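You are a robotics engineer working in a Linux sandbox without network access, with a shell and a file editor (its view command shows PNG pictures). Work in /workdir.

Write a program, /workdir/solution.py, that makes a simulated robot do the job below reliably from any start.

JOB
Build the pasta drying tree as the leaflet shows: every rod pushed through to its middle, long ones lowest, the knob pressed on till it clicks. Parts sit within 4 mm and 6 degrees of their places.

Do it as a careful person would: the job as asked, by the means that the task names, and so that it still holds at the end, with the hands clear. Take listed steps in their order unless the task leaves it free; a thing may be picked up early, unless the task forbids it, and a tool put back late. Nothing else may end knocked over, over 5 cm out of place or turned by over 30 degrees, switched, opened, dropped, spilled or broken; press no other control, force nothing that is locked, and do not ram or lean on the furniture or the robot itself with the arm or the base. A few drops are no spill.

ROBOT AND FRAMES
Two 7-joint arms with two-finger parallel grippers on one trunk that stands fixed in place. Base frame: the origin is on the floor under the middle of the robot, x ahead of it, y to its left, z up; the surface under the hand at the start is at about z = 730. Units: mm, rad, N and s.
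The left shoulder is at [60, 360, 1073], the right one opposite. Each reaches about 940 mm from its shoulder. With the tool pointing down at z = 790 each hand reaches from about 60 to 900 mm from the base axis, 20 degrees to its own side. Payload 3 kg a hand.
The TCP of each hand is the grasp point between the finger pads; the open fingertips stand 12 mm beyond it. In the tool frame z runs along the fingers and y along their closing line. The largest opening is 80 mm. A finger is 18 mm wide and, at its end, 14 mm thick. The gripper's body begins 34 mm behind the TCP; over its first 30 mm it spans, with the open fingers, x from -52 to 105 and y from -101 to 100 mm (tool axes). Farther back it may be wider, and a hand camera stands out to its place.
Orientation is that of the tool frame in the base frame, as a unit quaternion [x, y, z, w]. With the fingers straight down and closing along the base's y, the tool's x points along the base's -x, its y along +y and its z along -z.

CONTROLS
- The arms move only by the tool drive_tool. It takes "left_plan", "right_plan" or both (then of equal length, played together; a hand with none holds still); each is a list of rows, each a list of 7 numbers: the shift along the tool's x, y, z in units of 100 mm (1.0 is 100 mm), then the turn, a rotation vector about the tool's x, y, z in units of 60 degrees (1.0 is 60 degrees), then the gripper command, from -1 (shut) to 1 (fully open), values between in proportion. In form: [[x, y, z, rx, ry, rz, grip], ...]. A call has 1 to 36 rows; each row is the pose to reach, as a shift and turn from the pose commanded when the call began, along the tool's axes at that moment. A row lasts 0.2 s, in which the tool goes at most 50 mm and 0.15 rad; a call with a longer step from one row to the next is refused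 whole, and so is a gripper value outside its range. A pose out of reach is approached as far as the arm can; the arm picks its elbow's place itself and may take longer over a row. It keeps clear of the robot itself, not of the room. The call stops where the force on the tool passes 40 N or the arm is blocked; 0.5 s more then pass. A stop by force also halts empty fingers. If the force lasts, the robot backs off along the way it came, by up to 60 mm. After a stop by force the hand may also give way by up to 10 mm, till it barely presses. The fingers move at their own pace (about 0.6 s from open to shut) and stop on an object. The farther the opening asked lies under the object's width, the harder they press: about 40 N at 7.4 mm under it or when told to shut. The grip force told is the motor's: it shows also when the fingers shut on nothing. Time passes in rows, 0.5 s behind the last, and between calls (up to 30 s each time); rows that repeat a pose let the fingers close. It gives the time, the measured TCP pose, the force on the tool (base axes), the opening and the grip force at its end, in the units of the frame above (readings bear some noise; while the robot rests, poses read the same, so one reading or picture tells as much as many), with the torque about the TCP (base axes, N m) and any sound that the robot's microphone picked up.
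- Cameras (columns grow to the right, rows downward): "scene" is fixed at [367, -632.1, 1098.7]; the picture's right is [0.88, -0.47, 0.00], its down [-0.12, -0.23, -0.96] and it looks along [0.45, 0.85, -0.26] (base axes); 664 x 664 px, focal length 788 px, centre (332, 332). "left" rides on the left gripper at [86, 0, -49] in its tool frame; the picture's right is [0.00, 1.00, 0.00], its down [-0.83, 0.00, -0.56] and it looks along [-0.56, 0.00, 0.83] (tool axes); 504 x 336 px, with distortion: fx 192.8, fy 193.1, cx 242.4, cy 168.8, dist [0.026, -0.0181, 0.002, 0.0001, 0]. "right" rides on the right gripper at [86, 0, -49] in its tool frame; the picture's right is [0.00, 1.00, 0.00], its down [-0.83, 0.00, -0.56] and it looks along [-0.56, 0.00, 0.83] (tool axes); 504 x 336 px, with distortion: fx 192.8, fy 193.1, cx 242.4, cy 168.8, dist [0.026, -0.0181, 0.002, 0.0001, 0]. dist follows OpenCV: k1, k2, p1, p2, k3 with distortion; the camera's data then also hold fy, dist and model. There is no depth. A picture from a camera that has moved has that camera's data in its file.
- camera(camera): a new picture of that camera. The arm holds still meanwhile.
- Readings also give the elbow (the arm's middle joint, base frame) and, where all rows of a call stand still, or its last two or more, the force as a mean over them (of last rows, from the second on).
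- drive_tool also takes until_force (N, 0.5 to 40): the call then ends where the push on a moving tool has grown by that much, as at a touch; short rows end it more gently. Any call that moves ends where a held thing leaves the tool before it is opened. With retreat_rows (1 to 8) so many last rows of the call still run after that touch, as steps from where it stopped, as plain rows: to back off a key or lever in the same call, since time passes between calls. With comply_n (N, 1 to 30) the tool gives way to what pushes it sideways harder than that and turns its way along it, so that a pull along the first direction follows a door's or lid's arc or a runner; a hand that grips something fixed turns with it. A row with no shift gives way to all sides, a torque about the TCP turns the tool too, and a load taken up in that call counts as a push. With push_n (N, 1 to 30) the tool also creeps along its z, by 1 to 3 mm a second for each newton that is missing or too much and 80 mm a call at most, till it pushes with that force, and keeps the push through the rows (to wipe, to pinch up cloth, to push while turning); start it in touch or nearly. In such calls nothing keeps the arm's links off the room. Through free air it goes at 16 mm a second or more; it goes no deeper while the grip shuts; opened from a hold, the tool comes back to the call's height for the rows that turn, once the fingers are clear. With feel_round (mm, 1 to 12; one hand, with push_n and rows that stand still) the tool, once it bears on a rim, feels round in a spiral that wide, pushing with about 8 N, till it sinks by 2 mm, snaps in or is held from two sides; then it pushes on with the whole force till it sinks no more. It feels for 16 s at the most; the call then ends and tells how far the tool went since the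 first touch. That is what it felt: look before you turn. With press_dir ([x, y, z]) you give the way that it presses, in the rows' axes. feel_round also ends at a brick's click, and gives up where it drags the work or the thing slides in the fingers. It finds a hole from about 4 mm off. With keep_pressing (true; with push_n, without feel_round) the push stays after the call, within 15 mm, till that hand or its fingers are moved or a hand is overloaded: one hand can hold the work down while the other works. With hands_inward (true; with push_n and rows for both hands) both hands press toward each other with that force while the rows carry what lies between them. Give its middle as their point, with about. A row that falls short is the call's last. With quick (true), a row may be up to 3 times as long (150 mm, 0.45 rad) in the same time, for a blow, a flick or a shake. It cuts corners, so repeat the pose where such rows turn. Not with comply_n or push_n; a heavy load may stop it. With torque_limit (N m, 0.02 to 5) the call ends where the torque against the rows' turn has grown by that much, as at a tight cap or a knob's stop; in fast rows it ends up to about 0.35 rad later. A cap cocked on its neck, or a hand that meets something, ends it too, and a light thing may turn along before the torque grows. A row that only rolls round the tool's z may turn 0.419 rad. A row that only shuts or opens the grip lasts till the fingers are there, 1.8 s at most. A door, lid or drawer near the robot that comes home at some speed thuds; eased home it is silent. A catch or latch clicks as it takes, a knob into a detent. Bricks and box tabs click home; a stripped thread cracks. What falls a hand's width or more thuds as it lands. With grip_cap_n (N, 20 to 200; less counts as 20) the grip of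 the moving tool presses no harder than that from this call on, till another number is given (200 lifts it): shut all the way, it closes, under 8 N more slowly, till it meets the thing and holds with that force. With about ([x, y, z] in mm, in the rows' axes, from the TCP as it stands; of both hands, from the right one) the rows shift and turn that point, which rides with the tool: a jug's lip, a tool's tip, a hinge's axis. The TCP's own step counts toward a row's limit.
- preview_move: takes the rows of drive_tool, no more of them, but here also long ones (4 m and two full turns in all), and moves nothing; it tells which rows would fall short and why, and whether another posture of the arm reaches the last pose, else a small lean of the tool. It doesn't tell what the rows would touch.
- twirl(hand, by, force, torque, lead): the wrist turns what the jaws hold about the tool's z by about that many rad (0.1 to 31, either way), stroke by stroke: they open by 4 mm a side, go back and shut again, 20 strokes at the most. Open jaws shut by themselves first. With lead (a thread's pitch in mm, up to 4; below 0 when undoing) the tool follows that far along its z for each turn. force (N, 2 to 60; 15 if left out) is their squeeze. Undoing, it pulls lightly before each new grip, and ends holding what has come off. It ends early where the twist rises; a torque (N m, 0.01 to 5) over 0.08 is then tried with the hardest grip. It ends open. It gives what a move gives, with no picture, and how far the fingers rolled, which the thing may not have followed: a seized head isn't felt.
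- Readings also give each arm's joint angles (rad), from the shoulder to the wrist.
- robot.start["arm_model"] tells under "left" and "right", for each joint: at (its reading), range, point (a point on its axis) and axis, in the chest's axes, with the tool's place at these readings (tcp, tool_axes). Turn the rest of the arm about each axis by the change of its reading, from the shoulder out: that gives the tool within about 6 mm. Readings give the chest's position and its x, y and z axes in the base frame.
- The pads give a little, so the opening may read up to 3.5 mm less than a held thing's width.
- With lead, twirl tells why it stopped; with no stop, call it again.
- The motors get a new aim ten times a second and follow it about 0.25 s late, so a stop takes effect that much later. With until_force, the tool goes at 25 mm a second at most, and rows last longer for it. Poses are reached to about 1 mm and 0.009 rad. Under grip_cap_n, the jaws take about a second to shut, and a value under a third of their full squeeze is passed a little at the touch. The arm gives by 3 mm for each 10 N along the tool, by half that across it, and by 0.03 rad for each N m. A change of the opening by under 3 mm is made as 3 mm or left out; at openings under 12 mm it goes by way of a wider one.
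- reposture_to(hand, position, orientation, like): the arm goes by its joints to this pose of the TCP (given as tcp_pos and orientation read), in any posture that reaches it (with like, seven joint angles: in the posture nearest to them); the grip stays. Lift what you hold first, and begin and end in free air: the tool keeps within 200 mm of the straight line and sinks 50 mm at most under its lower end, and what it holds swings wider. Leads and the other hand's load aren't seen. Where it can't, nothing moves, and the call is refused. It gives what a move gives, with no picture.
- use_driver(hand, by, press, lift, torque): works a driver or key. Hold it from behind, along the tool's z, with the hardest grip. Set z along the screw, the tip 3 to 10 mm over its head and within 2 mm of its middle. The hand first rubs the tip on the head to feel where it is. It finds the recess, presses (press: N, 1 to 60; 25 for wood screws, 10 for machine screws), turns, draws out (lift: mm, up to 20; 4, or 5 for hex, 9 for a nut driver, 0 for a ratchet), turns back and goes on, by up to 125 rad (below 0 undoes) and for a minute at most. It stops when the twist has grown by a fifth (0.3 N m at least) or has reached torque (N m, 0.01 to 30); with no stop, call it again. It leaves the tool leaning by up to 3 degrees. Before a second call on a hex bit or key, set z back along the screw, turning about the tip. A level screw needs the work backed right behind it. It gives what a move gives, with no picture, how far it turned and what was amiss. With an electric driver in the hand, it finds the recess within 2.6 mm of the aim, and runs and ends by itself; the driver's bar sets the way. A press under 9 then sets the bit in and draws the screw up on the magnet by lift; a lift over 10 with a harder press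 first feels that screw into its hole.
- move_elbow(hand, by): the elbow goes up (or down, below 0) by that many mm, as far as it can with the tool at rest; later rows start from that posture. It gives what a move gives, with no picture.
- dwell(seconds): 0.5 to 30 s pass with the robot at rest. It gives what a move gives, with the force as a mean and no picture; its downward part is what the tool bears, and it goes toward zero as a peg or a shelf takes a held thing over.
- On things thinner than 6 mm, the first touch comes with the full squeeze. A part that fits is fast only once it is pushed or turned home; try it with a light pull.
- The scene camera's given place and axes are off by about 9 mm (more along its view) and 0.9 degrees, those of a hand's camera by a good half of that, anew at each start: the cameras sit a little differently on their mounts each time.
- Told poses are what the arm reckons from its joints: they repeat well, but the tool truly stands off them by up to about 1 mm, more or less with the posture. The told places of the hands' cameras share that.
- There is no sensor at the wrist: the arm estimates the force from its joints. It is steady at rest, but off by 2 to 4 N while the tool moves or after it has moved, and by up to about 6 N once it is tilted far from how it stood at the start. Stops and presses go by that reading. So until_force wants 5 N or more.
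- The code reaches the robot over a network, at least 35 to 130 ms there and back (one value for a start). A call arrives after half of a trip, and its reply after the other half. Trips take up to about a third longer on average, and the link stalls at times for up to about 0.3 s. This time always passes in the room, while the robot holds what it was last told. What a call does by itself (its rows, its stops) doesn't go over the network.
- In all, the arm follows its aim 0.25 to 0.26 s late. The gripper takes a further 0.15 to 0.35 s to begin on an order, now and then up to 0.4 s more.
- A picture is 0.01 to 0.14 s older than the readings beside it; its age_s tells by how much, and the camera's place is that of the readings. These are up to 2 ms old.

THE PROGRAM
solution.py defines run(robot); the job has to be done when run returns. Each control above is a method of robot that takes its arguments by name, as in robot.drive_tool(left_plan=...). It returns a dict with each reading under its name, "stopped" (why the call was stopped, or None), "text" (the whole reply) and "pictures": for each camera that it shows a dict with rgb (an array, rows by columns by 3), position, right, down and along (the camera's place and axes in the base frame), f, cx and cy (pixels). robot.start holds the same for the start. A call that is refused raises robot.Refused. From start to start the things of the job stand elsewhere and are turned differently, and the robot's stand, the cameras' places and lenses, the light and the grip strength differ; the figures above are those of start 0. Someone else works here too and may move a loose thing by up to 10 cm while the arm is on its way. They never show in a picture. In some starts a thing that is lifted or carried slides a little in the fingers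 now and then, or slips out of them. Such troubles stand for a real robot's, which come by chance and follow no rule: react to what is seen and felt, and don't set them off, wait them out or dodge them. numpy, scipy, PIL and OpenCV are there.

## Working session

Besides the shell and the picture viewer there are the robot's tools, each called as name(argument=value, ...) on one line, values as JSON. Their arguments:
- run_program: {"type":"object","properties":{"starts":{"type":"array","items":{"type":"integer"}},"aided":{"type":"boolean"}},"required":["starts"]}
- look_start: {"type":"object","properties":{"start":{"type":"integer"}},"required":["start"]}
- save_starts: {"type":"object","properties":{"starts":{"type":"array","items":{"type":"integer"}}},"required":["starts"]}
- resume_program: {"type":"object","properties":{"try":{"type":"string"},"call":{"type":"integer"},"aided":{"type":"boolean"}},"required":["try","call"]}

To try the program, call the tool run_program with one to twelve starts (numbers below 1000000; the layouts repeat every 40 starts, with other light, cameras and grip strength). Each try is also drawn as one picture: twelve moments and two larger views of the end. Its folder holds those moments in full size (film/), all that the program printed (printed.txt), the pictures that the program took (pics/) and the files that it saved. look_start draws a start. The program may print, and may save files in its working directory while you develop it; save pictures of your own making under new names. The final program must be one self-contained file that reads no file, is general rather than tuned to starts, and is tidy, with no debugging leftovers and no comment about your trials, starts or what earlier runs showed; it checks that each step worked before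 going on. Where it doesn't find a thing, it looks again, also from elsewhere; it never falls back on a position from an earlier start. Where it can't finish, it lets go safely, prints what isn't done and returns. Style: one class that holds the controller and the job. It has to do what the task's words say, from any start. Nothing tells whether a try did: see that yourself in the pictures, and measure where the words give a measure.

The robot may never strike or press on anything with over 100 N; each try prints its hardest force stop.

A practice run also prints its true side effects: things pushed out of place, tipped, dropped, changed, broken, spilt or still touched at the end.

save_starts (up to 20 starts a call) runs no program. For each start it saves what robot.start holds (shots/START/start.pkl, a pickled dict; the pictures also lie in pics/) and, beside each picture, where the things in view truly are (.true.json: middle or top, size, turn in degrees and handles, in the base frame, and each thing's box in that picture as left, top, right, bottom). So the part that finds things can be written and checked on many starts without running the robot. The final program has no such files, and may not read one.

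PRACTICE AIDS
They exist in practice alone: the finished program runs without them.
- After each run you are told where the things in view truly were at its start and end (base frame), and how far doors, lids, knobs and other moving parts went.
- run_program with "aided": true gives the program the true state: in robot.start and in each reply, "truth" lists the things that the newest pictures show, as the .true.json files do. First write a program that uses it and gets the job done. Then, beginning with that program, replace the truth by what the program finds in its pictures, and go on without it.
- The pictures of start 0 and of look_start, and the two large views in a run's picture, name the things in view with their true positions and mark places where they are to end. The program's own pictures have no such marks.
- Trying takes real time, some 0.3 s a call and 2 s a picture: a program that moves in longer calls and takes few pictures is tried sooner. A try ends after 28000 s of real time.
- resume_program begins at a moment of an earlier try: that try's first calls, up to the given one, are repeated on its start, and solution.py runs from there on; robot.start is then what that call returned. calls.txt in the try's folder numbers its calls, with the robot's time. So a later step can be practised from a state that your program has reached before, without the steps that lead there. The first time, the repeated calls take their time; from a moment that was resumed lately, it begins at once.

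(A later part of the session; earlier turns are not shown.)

```bash
cd /workdir; cat dev/p1_base.py
```

```text
"""Builds the pasta drying tree: post into the foot, six rods from the bottom up, knob on top.

Units are mm, rad and N. A pose is a 4 x 4 matrix in the robot's base frame.
"""
import contextlib
import functools
import heapq
import itertools
import re
from types import SimpleNamespace

import cv2
import numpy as np
from scipy import ndimage
from scipy.sparse import csgraph
from scipy.spatial import KDTree
from scipy.spatial.distance import cdist
from scipy.spatial.transform import Rotation

X, Y, Z = np.eye(3)
DEG = np.pi / 180
SIDES = ("left", "right")
CAMERAS = (*SIDES, "scene")
Setback = RuntimeError  # Raised where a step did not work and the parts have to be looked at again.

# ---------------------------------------------------------------- the kit
# Foot: origin in the middle of its top, x along the long side of the socket.
FOOT_HALF, FOOT_HEIGHT = 70.0, 30.0
SOCKET_HALF, SOCKET_BEVEL = (14.25, 10.25), 2.0
# Post: origin on the shoulder that rests on the foot, z up to the peg, x as the foot's.
POST_HALF, POST_LENGTH = 16.0, 210.0
TENON_HALF, TENON_LENGTH = (14.0, 10.0), 24.0
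PEG_RADIUS, PEG_LENGTH = 5.0, 12.0
BORE_RADIUS, BORE_BEVEL = 5.3, 1.7
# The bores from the bottom up: height, the post's axis that they follow, and their rod's colour.
BORES = ((80.0, 1, "green"), (102.0, 0, "green"), (124.0, 1, "yellow"),
         (146.0, 0, "yellow"), (168.0, 1, "red"), (190.0, 0, "red"))
# Rod: origin in its middle, z along it.
ROD_RADIUS, ROD_TIP, ROD_BEVEL = 5.0, 30.0, 1.5
ROD_LENGTH = {"green": 260.0, "yellow": 220.0, "red": 180.0}
# Knob: origin in the middle of its bored end, z to its tip; outline as (z, radius).
KNOB_OUTLINE = np.array([(0, 12.1), (14, 12.1), (22, 15.8), (30, 15.1), (38, 8.3), (41.2, 1.5)])
KNOB_BALL = 26.0
ROUND = ("knob", *ROD_LENGTH)
TABLE_Z, BOARD_Z = 730.0, 742.0
BOARD_HALF = (150.0, 370.0)
# Board: origin in the middle of its top. On it stand a wooden holder and the rack's two rails (centre, half size).
BOARD_FITTINGS = (((29, 200, 10), (30, 28, 10)), ((58, -245, 6), (6, 118, 9)), ((-58, -245, 6), (6, 118, 9)))
# Leaflet: origin in the middle of its lower edge, x away from the reader.
LEAFLET_SIZE, LEAFLET_LEAN = (420.0, 297.0), 27 * DEG

# ---------------------------------------------------------------- poses


def among(thing, things):
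    return any(thing is other for other in things)


def unit(v):
    v = np.asarray(v, float)
    return v / np.linalg.norm(v, axis=-1, keepdims=True)


def pose(position=(0, 0, 0), axes=np.eye(3)):
    T = np.eye(4)
    T[:3, :3], T[:3, 3] = axes, position
    return T


def turn(axis, angle):
    return pose(axes=Rotation.from_rotvec(np.asarray(axis, float) * angle).as_matrix())


def frame(position, z, x):
    """The pose with this z axis whose x axis is nearest to x."""
    z = unit(z)
    x = unit(x - z * np.dot(x, z))
    return pose(position, np.c_[x, np.cross(z, x), z])


def inv(T):
    return np.linalg.inv(T)


def apply(T, points):
    return np.asarray(points, float) @ T[:3, :3].T + T[:3, 3]


def shifted(T, shift):
    return pose(shift) @ T


def nudge(step):
    """The pose of a shift step[:3] and a rotation vector step[3:]."""
    return pose(step[:3], Rotation.from_rotvec(step[3:]).as_matrix())


def step_of(T):
    return np.r_[T[:3, 3], Rotation.from_matrix(T[:3, :3]).as_rotvec()]


def apart(A, B):
    """Distance and angle between two poses."""
    step = step_of(inv(A) @ B)
    return np.linalg.norm(step[:3]), np.linalg.norm(step[3:])


def between(A, B, share):
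    return A @ nudge(step_of(inv(A) @ B) * share)


def angle_between(a, b):
    return np.arccos(np.clip(np.dot(unit(a), unit(b)), -1, 1))


def swing(a, b):
    """The least turn that takes direction a to direction b."""
    axis = np.cross(a, b)
    return turn(axis / max(np.linalg.norm(axis), 1e-12), angle_between(a, b))


# ---------------------------------------------------------------- the arms
# Joint angles are those of the right arm; the left one reads the odd joints with the other sign.
JOINT_SIGN = {"left": np.array([-1, 1, -1, 1, -1, 1, -1]), "right": np.ones(7)}
LINKS = ((0, 0, 0), (0, 0, 0), (0, 0, 316), (82.5, 0, 0), (-82.5, 0, 384), (0, 0, 0), (-88, 0, 107))
FLANGE_TO_TCP = 100.0
MOUNT = pose((86, 0, -49.1), np.c_[Y, unit((-0.8269, 0, -0.5623)), unit((-0.5623, 0, 0.8269))])


def spin(axis, angles):
    """Rotation matrices about y (axis 1) or z (axis 2) for an array of angles."""
    R = np.zeros(np.shape(angles) + (3, 3))
    i, j = (axis + 1) % 3, (axis + 2) % 3
    R[..., axis, axis] = 1
    R[..., i, i] = R[..., j, j] = np.cos(angles)
    R[..., j, i] = np.sin(angles)
    R[..., i, j] = -R[..., j, i]
    return R


def link_poses(shoulder, q):
    """Poses of the seven links and of the tool, for any array of joint vectors."""
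    q = np.asarray(q, float)
    T = np.zeros(q.shape[:-1] + (8, 4, 4))
    T[..., 3, 3] = 1
    R, p = np.eye(3), shoulder
    for k, offset in enumerate(LINKS):
        p = p + R @ np.array(offset, float)
        R = R @ spin(2 - k % 2, q[..., k])
        T[..., k, :3, :3], T[..., k, :3, 3] = R, p
    T[..., 7, :3, :3], T[..., 7, :3, 3] = R, p + R[..., 2] * FLANGE_TO_TCP
    return T


def jacobian(links):
    """How the tool moves with each joint; shifts count in units of 300 mm."""
    axes = np.stack([links[..., k, :3, 2 - k % 2] for k in range(7)], -2)
    arms = links[..., 7:, :3, 3] - links[..., :7, :3, 3]
    return np.swapaxes(np.concatenate([np.cross(axes, arms) / 300, axes], -1), -1, -2)


def postures(arm, tool, step=2 * DEG):
    """All joint vectors within the joints' ranges that reach the tool pose, by the last joint."""
    q7 = np.tile(np.arange(arm.low[6], arm.high[6], step), 2)
    flipped = np.arange(len(q7)) >= len(q7) // 2
    R6 = tool[:3, :3] @ spin(2, -q7)
    wrist = tool[:3, 3] - arm.shoulder - R6 @ (LINKS[6] + Z * FLANGE_TO_TCP)
    upper, fore = np.add(LINKS[2], LINKS[3]), np.array(LINKS[4], float)
    bend = ((wrist ** 2).sum(1) - upper @ upper - fore @ fore) / (2 * np.linalg.norm(upper) * np.linalg.norm(fore))
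    q4 = angle_between(upper, fore) + np.arccos(np.clip(bend, -1, 1))
    in_fore = -(spin(1, -q4) @ upper + fore)
    in_wrist = -np.einsum("nji,nj->ni", R6, wrist)
    sine = -in_wrist[:, 1] / in_fore[:, 0]
    q5 = np.arcsin(np.clip(sine, -1, 1))
    q5 = np.where(flipped, np.pi - q5, q5)
    q6 = np.arctan2(in_fore[:, 0] * np.cos(q5), in_fore[:, 2]) - np.arctan2(in_wrist[:, 0], in_wrist[:, 2])
    R3 = R6 @ spin(1, -q6) @ spin(2, -q5) @ spin(1, -q4)
    q1, q3 = np.arctan2(R3[:, 1, 2], R3[:, 0, 2]), np.arctan2(R3[:, 2, 1], -R3[:, 2, 0])
    q = np.c_[q1, np.arccos(np.clip(R3[:, 2, 2], -1, 1)), q3, q4, q5, q6, q7][(abs(bend) < 1) & (abs(sine) < 1)]
    q = np.r_[q, q * (1, -1, 1, 1, 1, 1, 1) + np.pi * np.array((1, 0, 1, 0, 0, 0, 0))]
    q = (q - arm.low) % (2 * np.pi) + arm.low
    return q[(q < arm.high).all(1)]


def follow(arm, q, tools):
    """The joint vectors by which the arm follows these tool poses from q, or None if it can't."""
    path = []
    for tool in tools:
        for _ in range(12):
            links = link_poses(arm.shoulder, q)
            error = np.r_[(tool[:3, 3] - links[7, :3, 3]) / 300,
                          Rotation.from_matrix(tool[:3, :3] @ links[7, :3, :3].T).as_rotvec()]
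            if np.linalg.norm(error) < 3e-4:
                break
            J = jacobian(links)
            q = q + np.clip(J.T @ np.linalg.solve(J @ J.T + 2e-4 * np.eye(6), error), -0.3, 0.3)
        else:
            return None
        if (q < arm.low).any() or (q > arm.high).any():
            return None
        path.append(q)


def strain(arm, q):
    """How awkward postures are: joints near their ends, a stretched arm, an elbow low or inward."""
    room = np.minimum(q - arm.low, arm.high - q)
    elbow = link_poses(arm.shoulder, q)[..., 3, :3, 3] - arm.shoulder
    inward = -elbow[..., 1] * np.sign(arm.shoulder[1])
    return ((np.maximum(0.45 - room, 0) ** 2).sum(-1) * 12 + np.maximum(1.2 - q[..., 3], 0) ** 2 * 8
            + (np.maximum(inward - 130, 0) / 100) ** 2 + (np.maximum(120 - elbow[..., 2], 0) / 150) ** 2
            + 0.05 * (q[..., [0, 2]] ** 2).sum(-1) + 0.1 * q[..., 4] ** 2)


# ---------------------------------------------------------------- shapes and clearances
# The robot and what it holds are balls (x, y, z, radius); the room is made of rounded blocks.


def balls(xs, ys, zs, radius):
    return np.array([(x, y, z, radius) for x in xs for y in ys for z in zs], float)


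FINGER_PAD = np.r_[balls((-7, 0, 7), [2], (10, 3, -4), 2), balls((-7, 0, 7), [13.3], (10.5, 8, 5, 2, -1, -4), 2)]
FINGER = np.vstack([FINGER_PAD] + [balls((-5.5, 5.5), [y], [z], 5) for y, z in ((13, -12), (18, -18), (21, -24), (21, -30))])
PALM = np.vstack([
    balls((-9, 9), np.linspace(-92, 92, 15), [-43], 9), balls([0], np.linspace(-78, 78, 9), [-62], 24),
    balls([0], np.linspace(-72, 72, 7), [-85], 31), balls([0], (-90, 90), (-62, -82, -104), 15),
    balls([-44], (-8, 8), (-49, -62, -76), 9), balls([91], [0], [-66], 21),
    balls([45], [0], [-85], 10), balls([62], [0], [-78], 10),
    balls([0], [0], (-120, -160), 48), balls([0], (-60, 60), [-122], 33)])
ARM = {2: balls([0], [0], (-190, -90, 0), 70), 3: balls([0], (-35, 35), [0], 68),
       4: np.r_[balls([0], [0], (-290, -210), 68), balls([0], (-55, 55), (-130, -65, 0), 56)],
       5: np.r_[balls([-44], [0], [0], 55), balls([-88], [0], (-35, 10), 52)]}


def hand_balls(opening):
    finger = FINGER + (0, opening / 2, 0, 0)
    return np.vstack([finger, finger * (1, -1, 1, 1), PALM])


def moved_balls(T, shape):
    """The balls of a shape at one pose or at an array of poses."""
    centres = shape[:, :3] @ np.swapaxes(T[..., :3, :3], -1, -2) + T[..., None, :3, 3]
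    return np.concatenate([centres, np.broadcast_to(shape[:, 3:], centres.shape[:-1] + (1,))], -1)


def arm_balls(links):
    return np.concatenate([moved_balls(links[..., k, :, :], shape) for k, shape in ARM.items()], -2)


def block(T, centre, half, radius=0.0):
    return T @ pose(centre), np.array(half, float), radius


def clearance(shape, blocks):
    """The least gap between balls (last two axes) and blocks; below 0 where they overlap."""
    centres = np.ascontiguousarray(shape.reshape(-1, 4)[:, :3].T)
    least = np.full(centres.shape[1], 500.0)
    for T, half, radius in blocks:
        out = abs(T[:3, :3].T @ (centres - T[:3, 3:])) - half[:, None]
        least = np.minimum(least, np.sqrt((np.maximum(out, 0) ** 2).sum(0)) + np.minimum(out.max(0), 0) - radius)
    return (least.reshape(shape.shape[:-1]) - shape[..., 3]).min(-1)


def arm_blocks(arm, q):
    """An arm with room to spare, as the other one sees it."""
    links = link_poses(arm.shoulder, q)
    return [block(links[7], (-10, 0, -72), (22, 82, 20), 22),
            block(links[7], (0, 0, -10), (4, max(arm.opening, arm.width) / 2 + 18, 16), 10),
            block(links[7], (60, 0, -70), (30, 0, 0), 26), block(links[7], (0, 0, -185), (0, 0, 55), 65),
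            block(links[5], (-30, 0, 0), (30, 0, 0), 95), block(links[4], (0, 0, -190), (0, 0, 190), 100),
            block(links[2], (0, 0, -150), (0, 0, 150), 100)]


def finger_blocks(tool, width):
    return [shape for side in (1, -1) for shape in (
        block(tool, (0, side * (width / 2 + 9), 2), (9, 6, 10), 1.5),
        block(tool @ pose((0, side * (width / 2 + 11), -6)) @ turn(X, side * 25 * DEG), (0, 0, -16), (10.5, 6, 18), 1.5))]


def part_blocks(kind, T):
    if kind == "board":
        return [block(T, (0, 0, -10), (*BOARD_HALF, 10))] + [block(T, centre, half) for centre, half in BOARD_FITTINGS]
    if kind == "foot":
        return [block(T, (0, 0, -FOOT_HEIGHT / 2), (FOOT_HALF, FOOT_HALF, FOOT_HEIGHT / 2))]
    if kind == "leaflet":
        return [block(T @ turn(Y, LEAFLET_LEAN), (1, 0, LEAFLET_SIZE[1] / 2), (1, LEAFLET_SIZE[0] / 2, LEAFLET_SIZE[1] / 2))]
    if kind == "post":
        return [block(T, (0, 0, POST_LENGTH / 2), (POST_HALF, POST_HALF, POST_LENGTH / 2)),
                block(T, (0, 0, -TENON_LENGTH / 2), (*TENON_HALF, TENON_LENGTH / 2)),
                block(T, (0, 0, POST_LENGTH), (0, 0, PEG_LENGTH - PEG_RADIUS), PEG_RADIUS)]
    if kind == "knob":
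        return [block(T, (0, 0, KNOB_BALL), (0, 0, 0), 15.5), block(T, (0, 0, 8), (3, 3, 1), 9)]
    return [block(T, (0, 0, 0), (0, 0, ROD_LENGTH[kind] / 2 - 3), ROD_RADIUS)]


def middle_of(kind, T):
    return apply(T, {"post": POST_LENGTH / 2, "knob": KNOB_BALL}.get(kind, 0) * Z)


def part_balls(kind):
    if kind == "post":
        return np.vstack([balls((-10, 10), (-10, 10), np.linspace(6, POST_LENGTH - 6, 14), 6.5),
                          balls((-8, 8), (-4, 4), [6 - TENON_LENGTH], 6), balls([0], [0], [POST_LENGTH + 7], 5)])
    if kind == "knob":
        return np.r_[balls([0], [0], [KNOB_BALL], 15), balls((-5, 5), (-5, 5), [6], 6)]
    half = ROD_LENGTH[kind] / 2 - ROD_RADIUS
    return balls([0], [0], np.linspace(-half, half, int(half / 5)), ROD_RADIUS)


# ---------------------------------------------------------------- steps and grasps
# A step: the kind of part, what takes it, its place on that, and how far it slides in along its -z.
STEPS = [SimpleNamespace(name="the post into the foot", kind="post", base="foot", place=np.eye(4), depth=TENON_LENGTH),
         *(SimpleNamespace(name=f"a {kind} rod into bore {number}", kind=kind, base="post", depth=ROD_LENGTH[kind] / 2 + POST_HALF,
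                           place=frame(height * Z, np.eye(3)[axis], Z)) for number, (height, axis, kind) in enumerate(BORES, 1)),
         SimpleNamespace(name="the knob onto the post", kind="knob", base="post", place=pose(POST_LENGTH * Z), depth=PEG_LENGTH)]
KIT = {"post": 1, "green": 2, "yellow": 2, "red": 2, "knob": 1}
GRIP_WIDTH = {"post": (26, 35), "knob": (20, 46), **dict.fromkeys(ROD_LENGTH, (5, 13))}
HOVER, LIFT, STAND_OFF = 80.0, 55.0, 28.0


def symmetries(kind):
    """The turns that leave a part looking the same."""
    spins = [turn(Z, angle * DEG) for angle in range(0, 360, 180 if kind == "post" else 15)]
    return spins + [turn(X, np.pi) @ T for T in spins if kind in ROD_LENGTH]


def misfit(step, base, T):
    """How far a part at T stands out of its place along the way in, how far aside, and by what angle."""
    local = inv(base @ step.place) @ T
    position, axis = local[:3, 3], local[:3, 2]
    if step.kind in ROD_LENGTH:
        return position[2], np.linalg.norm(np.cross(position, axis)), np.arccos(min(abs(axis[2]), 1))
    twist = np.arccos(min(abs(local[0, 0]), 1)) if step.kind == "post" else 0
    return position[2], np.linalg.norm(position[:2]), max(angle_between(axis, Z), twist)


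def grasp(at, camera_side, tilt, back, opening, cost, section=np.eye(4)):
    """A tool pose in a part's frame: from the section's +x side at this height, tilted to point at the -z end."""
    T = section @ frame(at * Z, -X, camera_side * Z) @ turn(Y, -camera_side * tilt * DEG) @ pose(-back * Z)
    return SimpleNamespace(pose=T, opening=opening, cost=cost)


def squared(T):
    """The pose of a rod or the post in the tool's frame once the pads have set it square between them."""
    face = max(T[:3, :2].T, key=lambda axis: abs(axis[1]))
    nearest = pose(T[:3, 3] - T[:3, 2] * (T[:3, 2] @ T[:3, 3]))
    T = nearest @ swing(face, Y * np.sign(face[1])) @ inv(nearest) @ T
    return shifted(T, -T[1, 3] * Y)


def post_sections():
    """Ways of the jaws round the post's square: pose, how far the tool stands back, opening and cost.

    At the end of its reach the hand has to lean; then one fingertip meets a face, and the other pad
    overlaps the far upper edge. Where room is short, that fingertip shoves the post aside a little.
    """
    sections = [(np.eye(4), back, 2 * (POST_HALF + slack), (back / 8) ** 2 + (9 - slack) / 4) for back in (2, 7) for slack in (9, 5)]
    leans = [(lean, 0) for lean in (8, 13, 17, 20, 23, 26)] + list(itertools.product((23, 26, 29), (4, 7, 10)))
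    for (lean, shove), overlap, way in itertools.product(leans, (2, 4.5, 8, 12), (1, -1)):
        cos, sin = np.cos(lean * DEG), np.sin(lean * DEG)
        tip = np.array((POST_HALF + 2, POST_HALF - (overlap + (2 * POST_HALF + 2) * sin) / cos))
        near, far = tip @ (cos, -sin), POST_HALF * (cos + sin) + 3
        section = pose(-way * shove * Y) @ turn(Z, way * lean * DEG) @ pose(way * (near - far) / 2 * Y)
        sections.append((section, 12 + tip @ (sin, cos), near + far, 1 + lean / 7 + 12 / overlap + shove / 5))
    return sections


@functools.cache
def grasps_of(kind):
    if kind == "post":
        return [grasp(at, side, tilt, back, opening, cost + ((at - 105) / 45) ** 2 + ((tilt - 15) / 40) ** 2 + (side < 0) * 0.3,
                      turn(Z, face * DEG) @ section)
                for k, (section, back, opening, cost) in enumerate(post_sections())
                for at, side, tilt, face in itertools.product(
                    (18, 40, 62, 84, 106, 130, 155, 185), (1, -1), range(-30, 61, 15) if k < 4 else (-15, 0, 15), (0, 90))]
    if kind == "knob":
        # How far the jaws are skewed against the knob's axis, where they meet it, its width there, and the cost.
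        ways = [(0, KNOB_BALL, 31, 0), (90, 20.5, 41, 5)] + [
            (way * skew, *rest) for way in (1, -1) for skew, *rest in ((25, KNOB_BALL, 35, 4), (45, 19, 42, 8), (67, 20, 43, 7))]
        return [grasp(0, side, tilt, back, width + 2 * slack,
                      cost + ((tilt - 30 * (abs(skew) < 40)) / 35) ** 2 + (back / 5) ** 2 + (9 - slack) / 4,
                      pose(at * Z) @ turn(X, skew * DEG))
                for (skew, at, width, cost), side, tilt, back, slack in itertools.product(
                    ways, (1, -1), (-50, -30, *range(-10, 71, 10)), (1, 4, 7.5), (9, 5))]
    by_the_end = [grasp(at, 1, tilt, back, 2 * (ROD_RADIUS + slack),
                        ((at - 80) / 25) ** 2 + ((tilt - 15) / 10) ** 2 + ((back - 3) / 4) ** 2 + (9 - slack) / 4)
                  for at, tilt, back, slack in itertools.product((66, 82, 90, 100, 112), (6, 15, 27), (3, 6, 8.5, 10), (9, 5))
                  if at < ROD_LENGTH[kind] / 2 - 7]
    # For a rod that lies flat in a tight place: anywhere along it, with the fingertips just under its axis.
    anywhere = [grasp(at, side, tilt, 12 + (9 * abs(np.sin(tilt * DEG)) - 3.7) / np.cos(tilt * DEG), 2 * (ROD_RADIUS + slack),
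                      7 + (tilt / 30) ** 2 + (9 - slack) / 4)
                for at, side, tilt, slack in itertools.product(
                    np.arange(ROD_LENGTH[kind] / 2 - 5, 0, -13), (1, -1), (-25, 0, 20, 35, 50), (7, 3))]
    return by_the_end + anywhere


def tightness(gap, ample):
    """The cost of a small clearance."""
    return np.where(gap > 0.3, 6 * np.maximum(1 - gap / ample, 0) ** 2, np.inf)


def least_strain(arm, tool):
    return strain(arm, postures(arm, tool, 5 * DEG)).min(initial=np.inf)


def cheapest(searches):
    """The result and cost of the cheapest search, or None. A search is a cost so far and a generator
    that yields further costs and returns its result; it is run only while it is the cheapest."""
    heap = [(cost, k, search) for k, (cost, search) in enumerate(searches) if cost < np.inf]
    heapq.heapify(heap)
    while heap:
        cost, k, search = heapq.heappop(heap)
        try:
            cost += next(search)
        except StopIteration as end:
            return end.value, cost
        if cost < np.inf:
            heapq.heappush(heap, (cost, k, search))
    return None, np.inf


def open_path(length, is_open, tries):
    """The shortest path from node 0 to node 1 whose legs are all open, or None. Shut legs get the length 0."""
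    for _ in range(tries):
        _, before = csgraph.dijkstra(length, indices=1, return_predecessors=True)
        if before[0] < 0:
            break
        path = [0]
        while path[-1] != 1:
            path.append(before[path[-1]])
        shut = [(a, b) for a, b in zip(path, path[1:]) if not is_open(a, b)]
        if not shut:
            return path
        for a, b in shut:
            length[a, b] = length[b, a] = 0
    return None
```

```bash
cd /workdir; cat dev/p5_plan.py; cat dev/hooks.py; cat dev/lg.sh
```

```text
    # ------------------------------------------------------------ planning

    def find(self, kind):
        return next(part for part in self.parts if part.kind == kind)

    def seats_for(self, step, part):
        """The poses in which a step's part may end, each with the pose from which it goes in; a long way costs more."""
        ends = self.find(step.base).pose @ step.place @ symmetries(step.kind)
        starts = ends @ pose((step.depth + STAND_OFF) * Z)
        ways = np.linalg.norm((starts - self.place_of(part))[:, :3, 3], axis=1)
        return [SimpleNamespace(pose=end, start=start, cost=(way - ways.min()) / 130) for end, start, way in zip(ends, starts, ways)]

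    def resting_seats(self, part):
        """Poses just above free places on the board where a part can be laid down."""
        board, foot = self.find("board").pose, self.find("foot").pose
        things = [shape for other in self.parts if other is not part for shape in part_blocks(other.kind, self.place_of(other))][1:]
        if part.kind == "knob":
            things.append(block(foot, (0, 0, 0), (0, 0, 200), ROD_LENGTH["green"] / 2))
        middle, height = middle_of(part.kind, np.eye(4)), {"post": POST_HALF, "knob": 15}.get(part.kind, ROD_RADIUS)
        seats = []
        for x, y, way in itertools.product(range(-110, 60, 40), range(-330, 331, 30), ring(8)):
            T = board @ frame((x, y, height + 12), way, Z) @ pose(-middle)
            shape = moved_balls(T, part_balls(part.kind))
            if (abs(apply(inv(board), shape[:, :3])[:, :2]) < np.subtract(BOARD_HALF, 5)).all():
                cost = tightness(clearance(shape, things), 50) + x / 100 + 1.1 + self.random.random()
                cost += (part.kind == "knob") * 1.5 * (1 + way[0])
                seats += [SimpleNamespace(pose=T @ turn(Z, roll * DEG), start=shifted(T @ turn(Z, roll * DEG), LIFT * Z), cost=cost)
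                          for roll in range(0, 360, 90 if part.kind == "post" else 360)]
        return sorted(seats, key=lambda seat: seat.cost)[:48]

    def plan_placing(self, arm, grip, opening, seats, blocks):
        """The seat that suits this grip best, with the tool's poses and first posture, and its cost."""
        starts, ends = (np.array([getattr(seat, end) for seat in seats]) @ grip for end in ("start", "pose"))
        aways = ends @ pose(-HOVER * Z)
        sweep = np.r_[np.linspace(starts, ends, 5), np.linspace(ends, aways, 4)[1:]]
        gaps = clearance(moved_balls(sweep, hand_balls(opening)), blocks).min(0)
        crossing = np.maximum((ends - starts)[:, 1, 3] * np.sign(arm.shoulder[1]), 0)
        costs = tightness(gaps - 3, 20) + crossing / 60

        def search(seat, tools):
            bound = max(least_strain(arm, tool) for tool in tools[:2])
            yield bound
            q, cost = self.posture_for(arm, tools, blocks)
            yield max(cost - bound, 0)
            return SimpleNamespace(seat=seat, tools=tools, q=q)

        return cheapest((seat.cost + cost, search(seat, tools)) for seat, cost, *tools in zip(seats, costs, starts, ends, aways))

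    def plan_picking(self, part, seats=None, shift=None):
        """The arm and grasp by which a part is best lifted and brought to one of the seats, or else shifted.

        Under the tree a part is drawn back along the fingers instead of straight up.
        """
        blocks = self.obstacles(self.arms["left"], (part, self.arms["right"]))
        own = part_blocks(part.kind, part.pose)
        grasps = grasps_of(part.kind)
        upright = part.pose if part.kind == "post" else frame(part.pose[:3, 3], part.pose[:3, 2], Z + 0.01 * X)

        @functools.cache
        def placing_cost(side, k):
            grip = inv(squared(inv(grasps[k].pose))) if part.kind == "post" else grasps[k].pose
            return self.plan_placing(self.arms[side], grip, grasps[k].opening, seats, blocks)[1] if seats else 0

        def search(arm, k, T):
            tool = T @ grasps[k].pose
            bound = least_strain(arm, tool)
            yield bound
            hover = tool @ pose(-HOVER * Z)
            ends = [shifted(tool, LIFT * Z), shifted(hover, 5 * Z)] if seats else [shifted(tool, shift)]
            shape = moved_balls(np.linspace(tool, [hover, *ends], 5), hand_balls(grasps[k].opening))
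            gaps = clearance(shape, blocks).min(0)
            costs = tightness(np.minimum(gaps[1:], gaps[0]), 10) + 2 * np.arange(len(ends))
            tools = [hover, tool, ends[costs.argmin()]]
            yield costs.min()
            yield tightness(clearance(moved_balls(tool, PALM), own) - 3, 12)
            yield placing_cost(arm.side, k)
            q, cost = self.posture_for(arm, tools, blocks)
            yield max(cost - bound, 0)
            return SimpleNamespace(arm=arm, part=part, turned=T, grasp=grasps[k], tools=tools, q=q)

        searches = []
        for T in upright @ symmetries(part.kind):
            for k, option in enumerate(grasps):
                closing, pointing = T[2, :3] @ option.pose[:3, 1:3]
                if abs(closing) < 0.72 and pointing < 0.1:
                    searches += [(arm.cost + option.cost + 5 * closing ** 2, search(arm, k, T)) for arm in self.arms.values()]
        return cheapest(searches)
import pickle,time,traceback,sys
_log=open('log.txt','w'); _S=[None]; _dump=open('dump2.pkl','wb'); _N=[0]
np.set_printoptions(precision=1,suppress=True,linewidth=200)
def note(*a):
    s=_S[0]; print(f"{s.reply.get('clock',0):6.1f}" if s and hasattr(s,'reply') else '',*a,file=_log,flush=True)
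def _wrap(name,after=None,before=None):
    f=getattr(PastaTree,name)
    def g(s,*a,**k):
        if before: before(s,*a,**k)
        t=time.process_time(); r=f(s,*a,**k); s._dt=time.process_time()-t
        if after: after(s,r,*a,**k)
        return r
    setattr(PastaTree,name,g)
def _state(s): return dict(parts=[(p.kind,p.pose,p.hand and p.hand.side) for p in s.parts],cams={k:(c.pose,c.gain) for k,c in s.cameras.items()},arms={k:(a.tool,a.q,a.width,a.opening,a.aim) for k,a in s.arms.items()})
def _views(s,pictures): s._n=_N[0]; _N[0]+=1; pickle.dump((pictures,_state(s)),_dump); _dump.flush()
_wrap('views_of',before=_views)
def _look(s,r,*n): s._v=r
_wrap('look',_look)
_refit=refit
def refit(views,part,leeway,scenery):
    b=part.pose; r=_refit(views,part,leeway,scenery); d=step_of(inv(b)@part.pose)
    if len(views)<5 or r<.36 or np.linalg.norm(d[:3])>3: note(f' refit#{_S[0]._n} {part.kind} {"held" if part.hand else ""} s={r:.2f} n={support(views,part,scenery)[1]} moved',d[:3],d[3:]/DEG)
    return r
def _meas(s,r,step,part,*a):
    base=s.find(step.base); o,a,g=misfit(step,base.pose,r); v=s._v
    lead=step.depth-POST_HALF if step.kind in ROD_LENGTH else TENON_LENGTH*(step.kind=='post')
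    L=inv(base.pose@step.place)@r; tip=apply(L,-lead*Z)
    note(f' meas#{s._n} out={o:.1f} tip',tip[:2],f'ang={g/DEG:.2f} s',*(f'{support([w],t,s.parts)[0]:.2f}/{support([w],t,s.parts)[1]}' for t in (part,base) for w in v),'base',(base.pose@step.place)[:3,3],'F',part.hand.force if part.hand else '')
_wrap('measure',_meas)
def _drv(s,r,arm,tools,**k):
    h=re.findall('heard:.*',s.reply['text'])
    if not r or h: note(' drive',arm.side,r,str(s.reply['stopped'])[:90],h,'F',arm.force,'left %.1f'%apart(arm.tool,tools[-1])[0],'w',arm.width,[l for l in s.reply['text'].split('\n') if 'reach' in l][:1])
_wrap('drive',_drv)
def _pp(s,r,part,seats=None,shift=None):
    p=r[0]
    if p is None: note(f'plan {part.kind} NONE {s._dt:.0f}s'); return
    G=p.grasp.pose; note(f"plan {part.kind} {p.arm.side} at{G[2,3]:.0f} tilt{np.degrees(np.arcsin(-G[2,2])):.0f} cam{np.sign(G[2,0]):+.0f} lean{np.degrees(np.arcsin(p.tools[1][2,1])):.0f} op{p.grasp.opening:.0f} c{r[1]:.1f} {s._dt:.0f}s at",p.tools[1][:3,3])
_wrap('plan_picking',_pp)
_wrap('take',lambda s,r,p:note(' took w',p.arm.width,'err',(p.arm.tool-p.tools[1])[:3,3]))
_wrap('do',before=lambda s,st:note('DO',st.name))
_wrap('lay_down',before=lambda s,*a:note('LAY DOWN'))
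_wrap('press_knob',lambda s,r,k:note('pressed',s.clicked))
_wrap('watch',lambda s,r,st,a,**x:note(f' watch {s._dt:.0f}s cam',(s.other(a).aim@MOUNT)[:3,3],'holder z',a.aim[:3,2]))
_wrap('survey',lambda s,r,a:note(f'SURVEY {s._dt:.0f}s',[(p.kind,*apply(p.pose,Z*{'post':99,'knob':20.5}.get(p.kind,0)).round().astype(int).tolist()) for p in s.parts[1:]],[round(float(s.part_in(st)[1]),1) for st in STEPS]))
def _rt(s,r,arm,goal):
    if arm.held is not None: note(f' route {s._dt:.0f}s',None if r is None else [(T@arm.held.pose)[:3,3].round().astype(int).tolist() for T in link_poses(arm.shoulder,np.r_[[arm.q],r])[:,7]])
_wrap('route',_rt)
_wrap('recover',before=lambda s:note('SETBACK',sys.exc_info()[1],[f.name for f in traceback.extract_tb(sys.exc_info()[2]) if f.name!='g'][1:]))
def run(robot):
    s=_S[0]=PastaTree(robot)
    exec(open('/workdir/dev/extra.py').read(),globals(),{'s':s})
    pickle.dump(robot.start,_dump); s.run()
    import resource; note('maxrss',resource.getrusage(resource.RUSAGE_SELF).ru_maxrss>>10)
#!/bin/sh
# lg.sh run_start : the notable lines of a log
grep -E "SETBACK|refit.*s=0.[01]|drive|pressed|LAY|plan (post|knob)|NONE|REFUSED" /workdir/runs/$1/log.txt | cut -c1-${2:-150} | uniq -f1 | head -${3:-30}
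```

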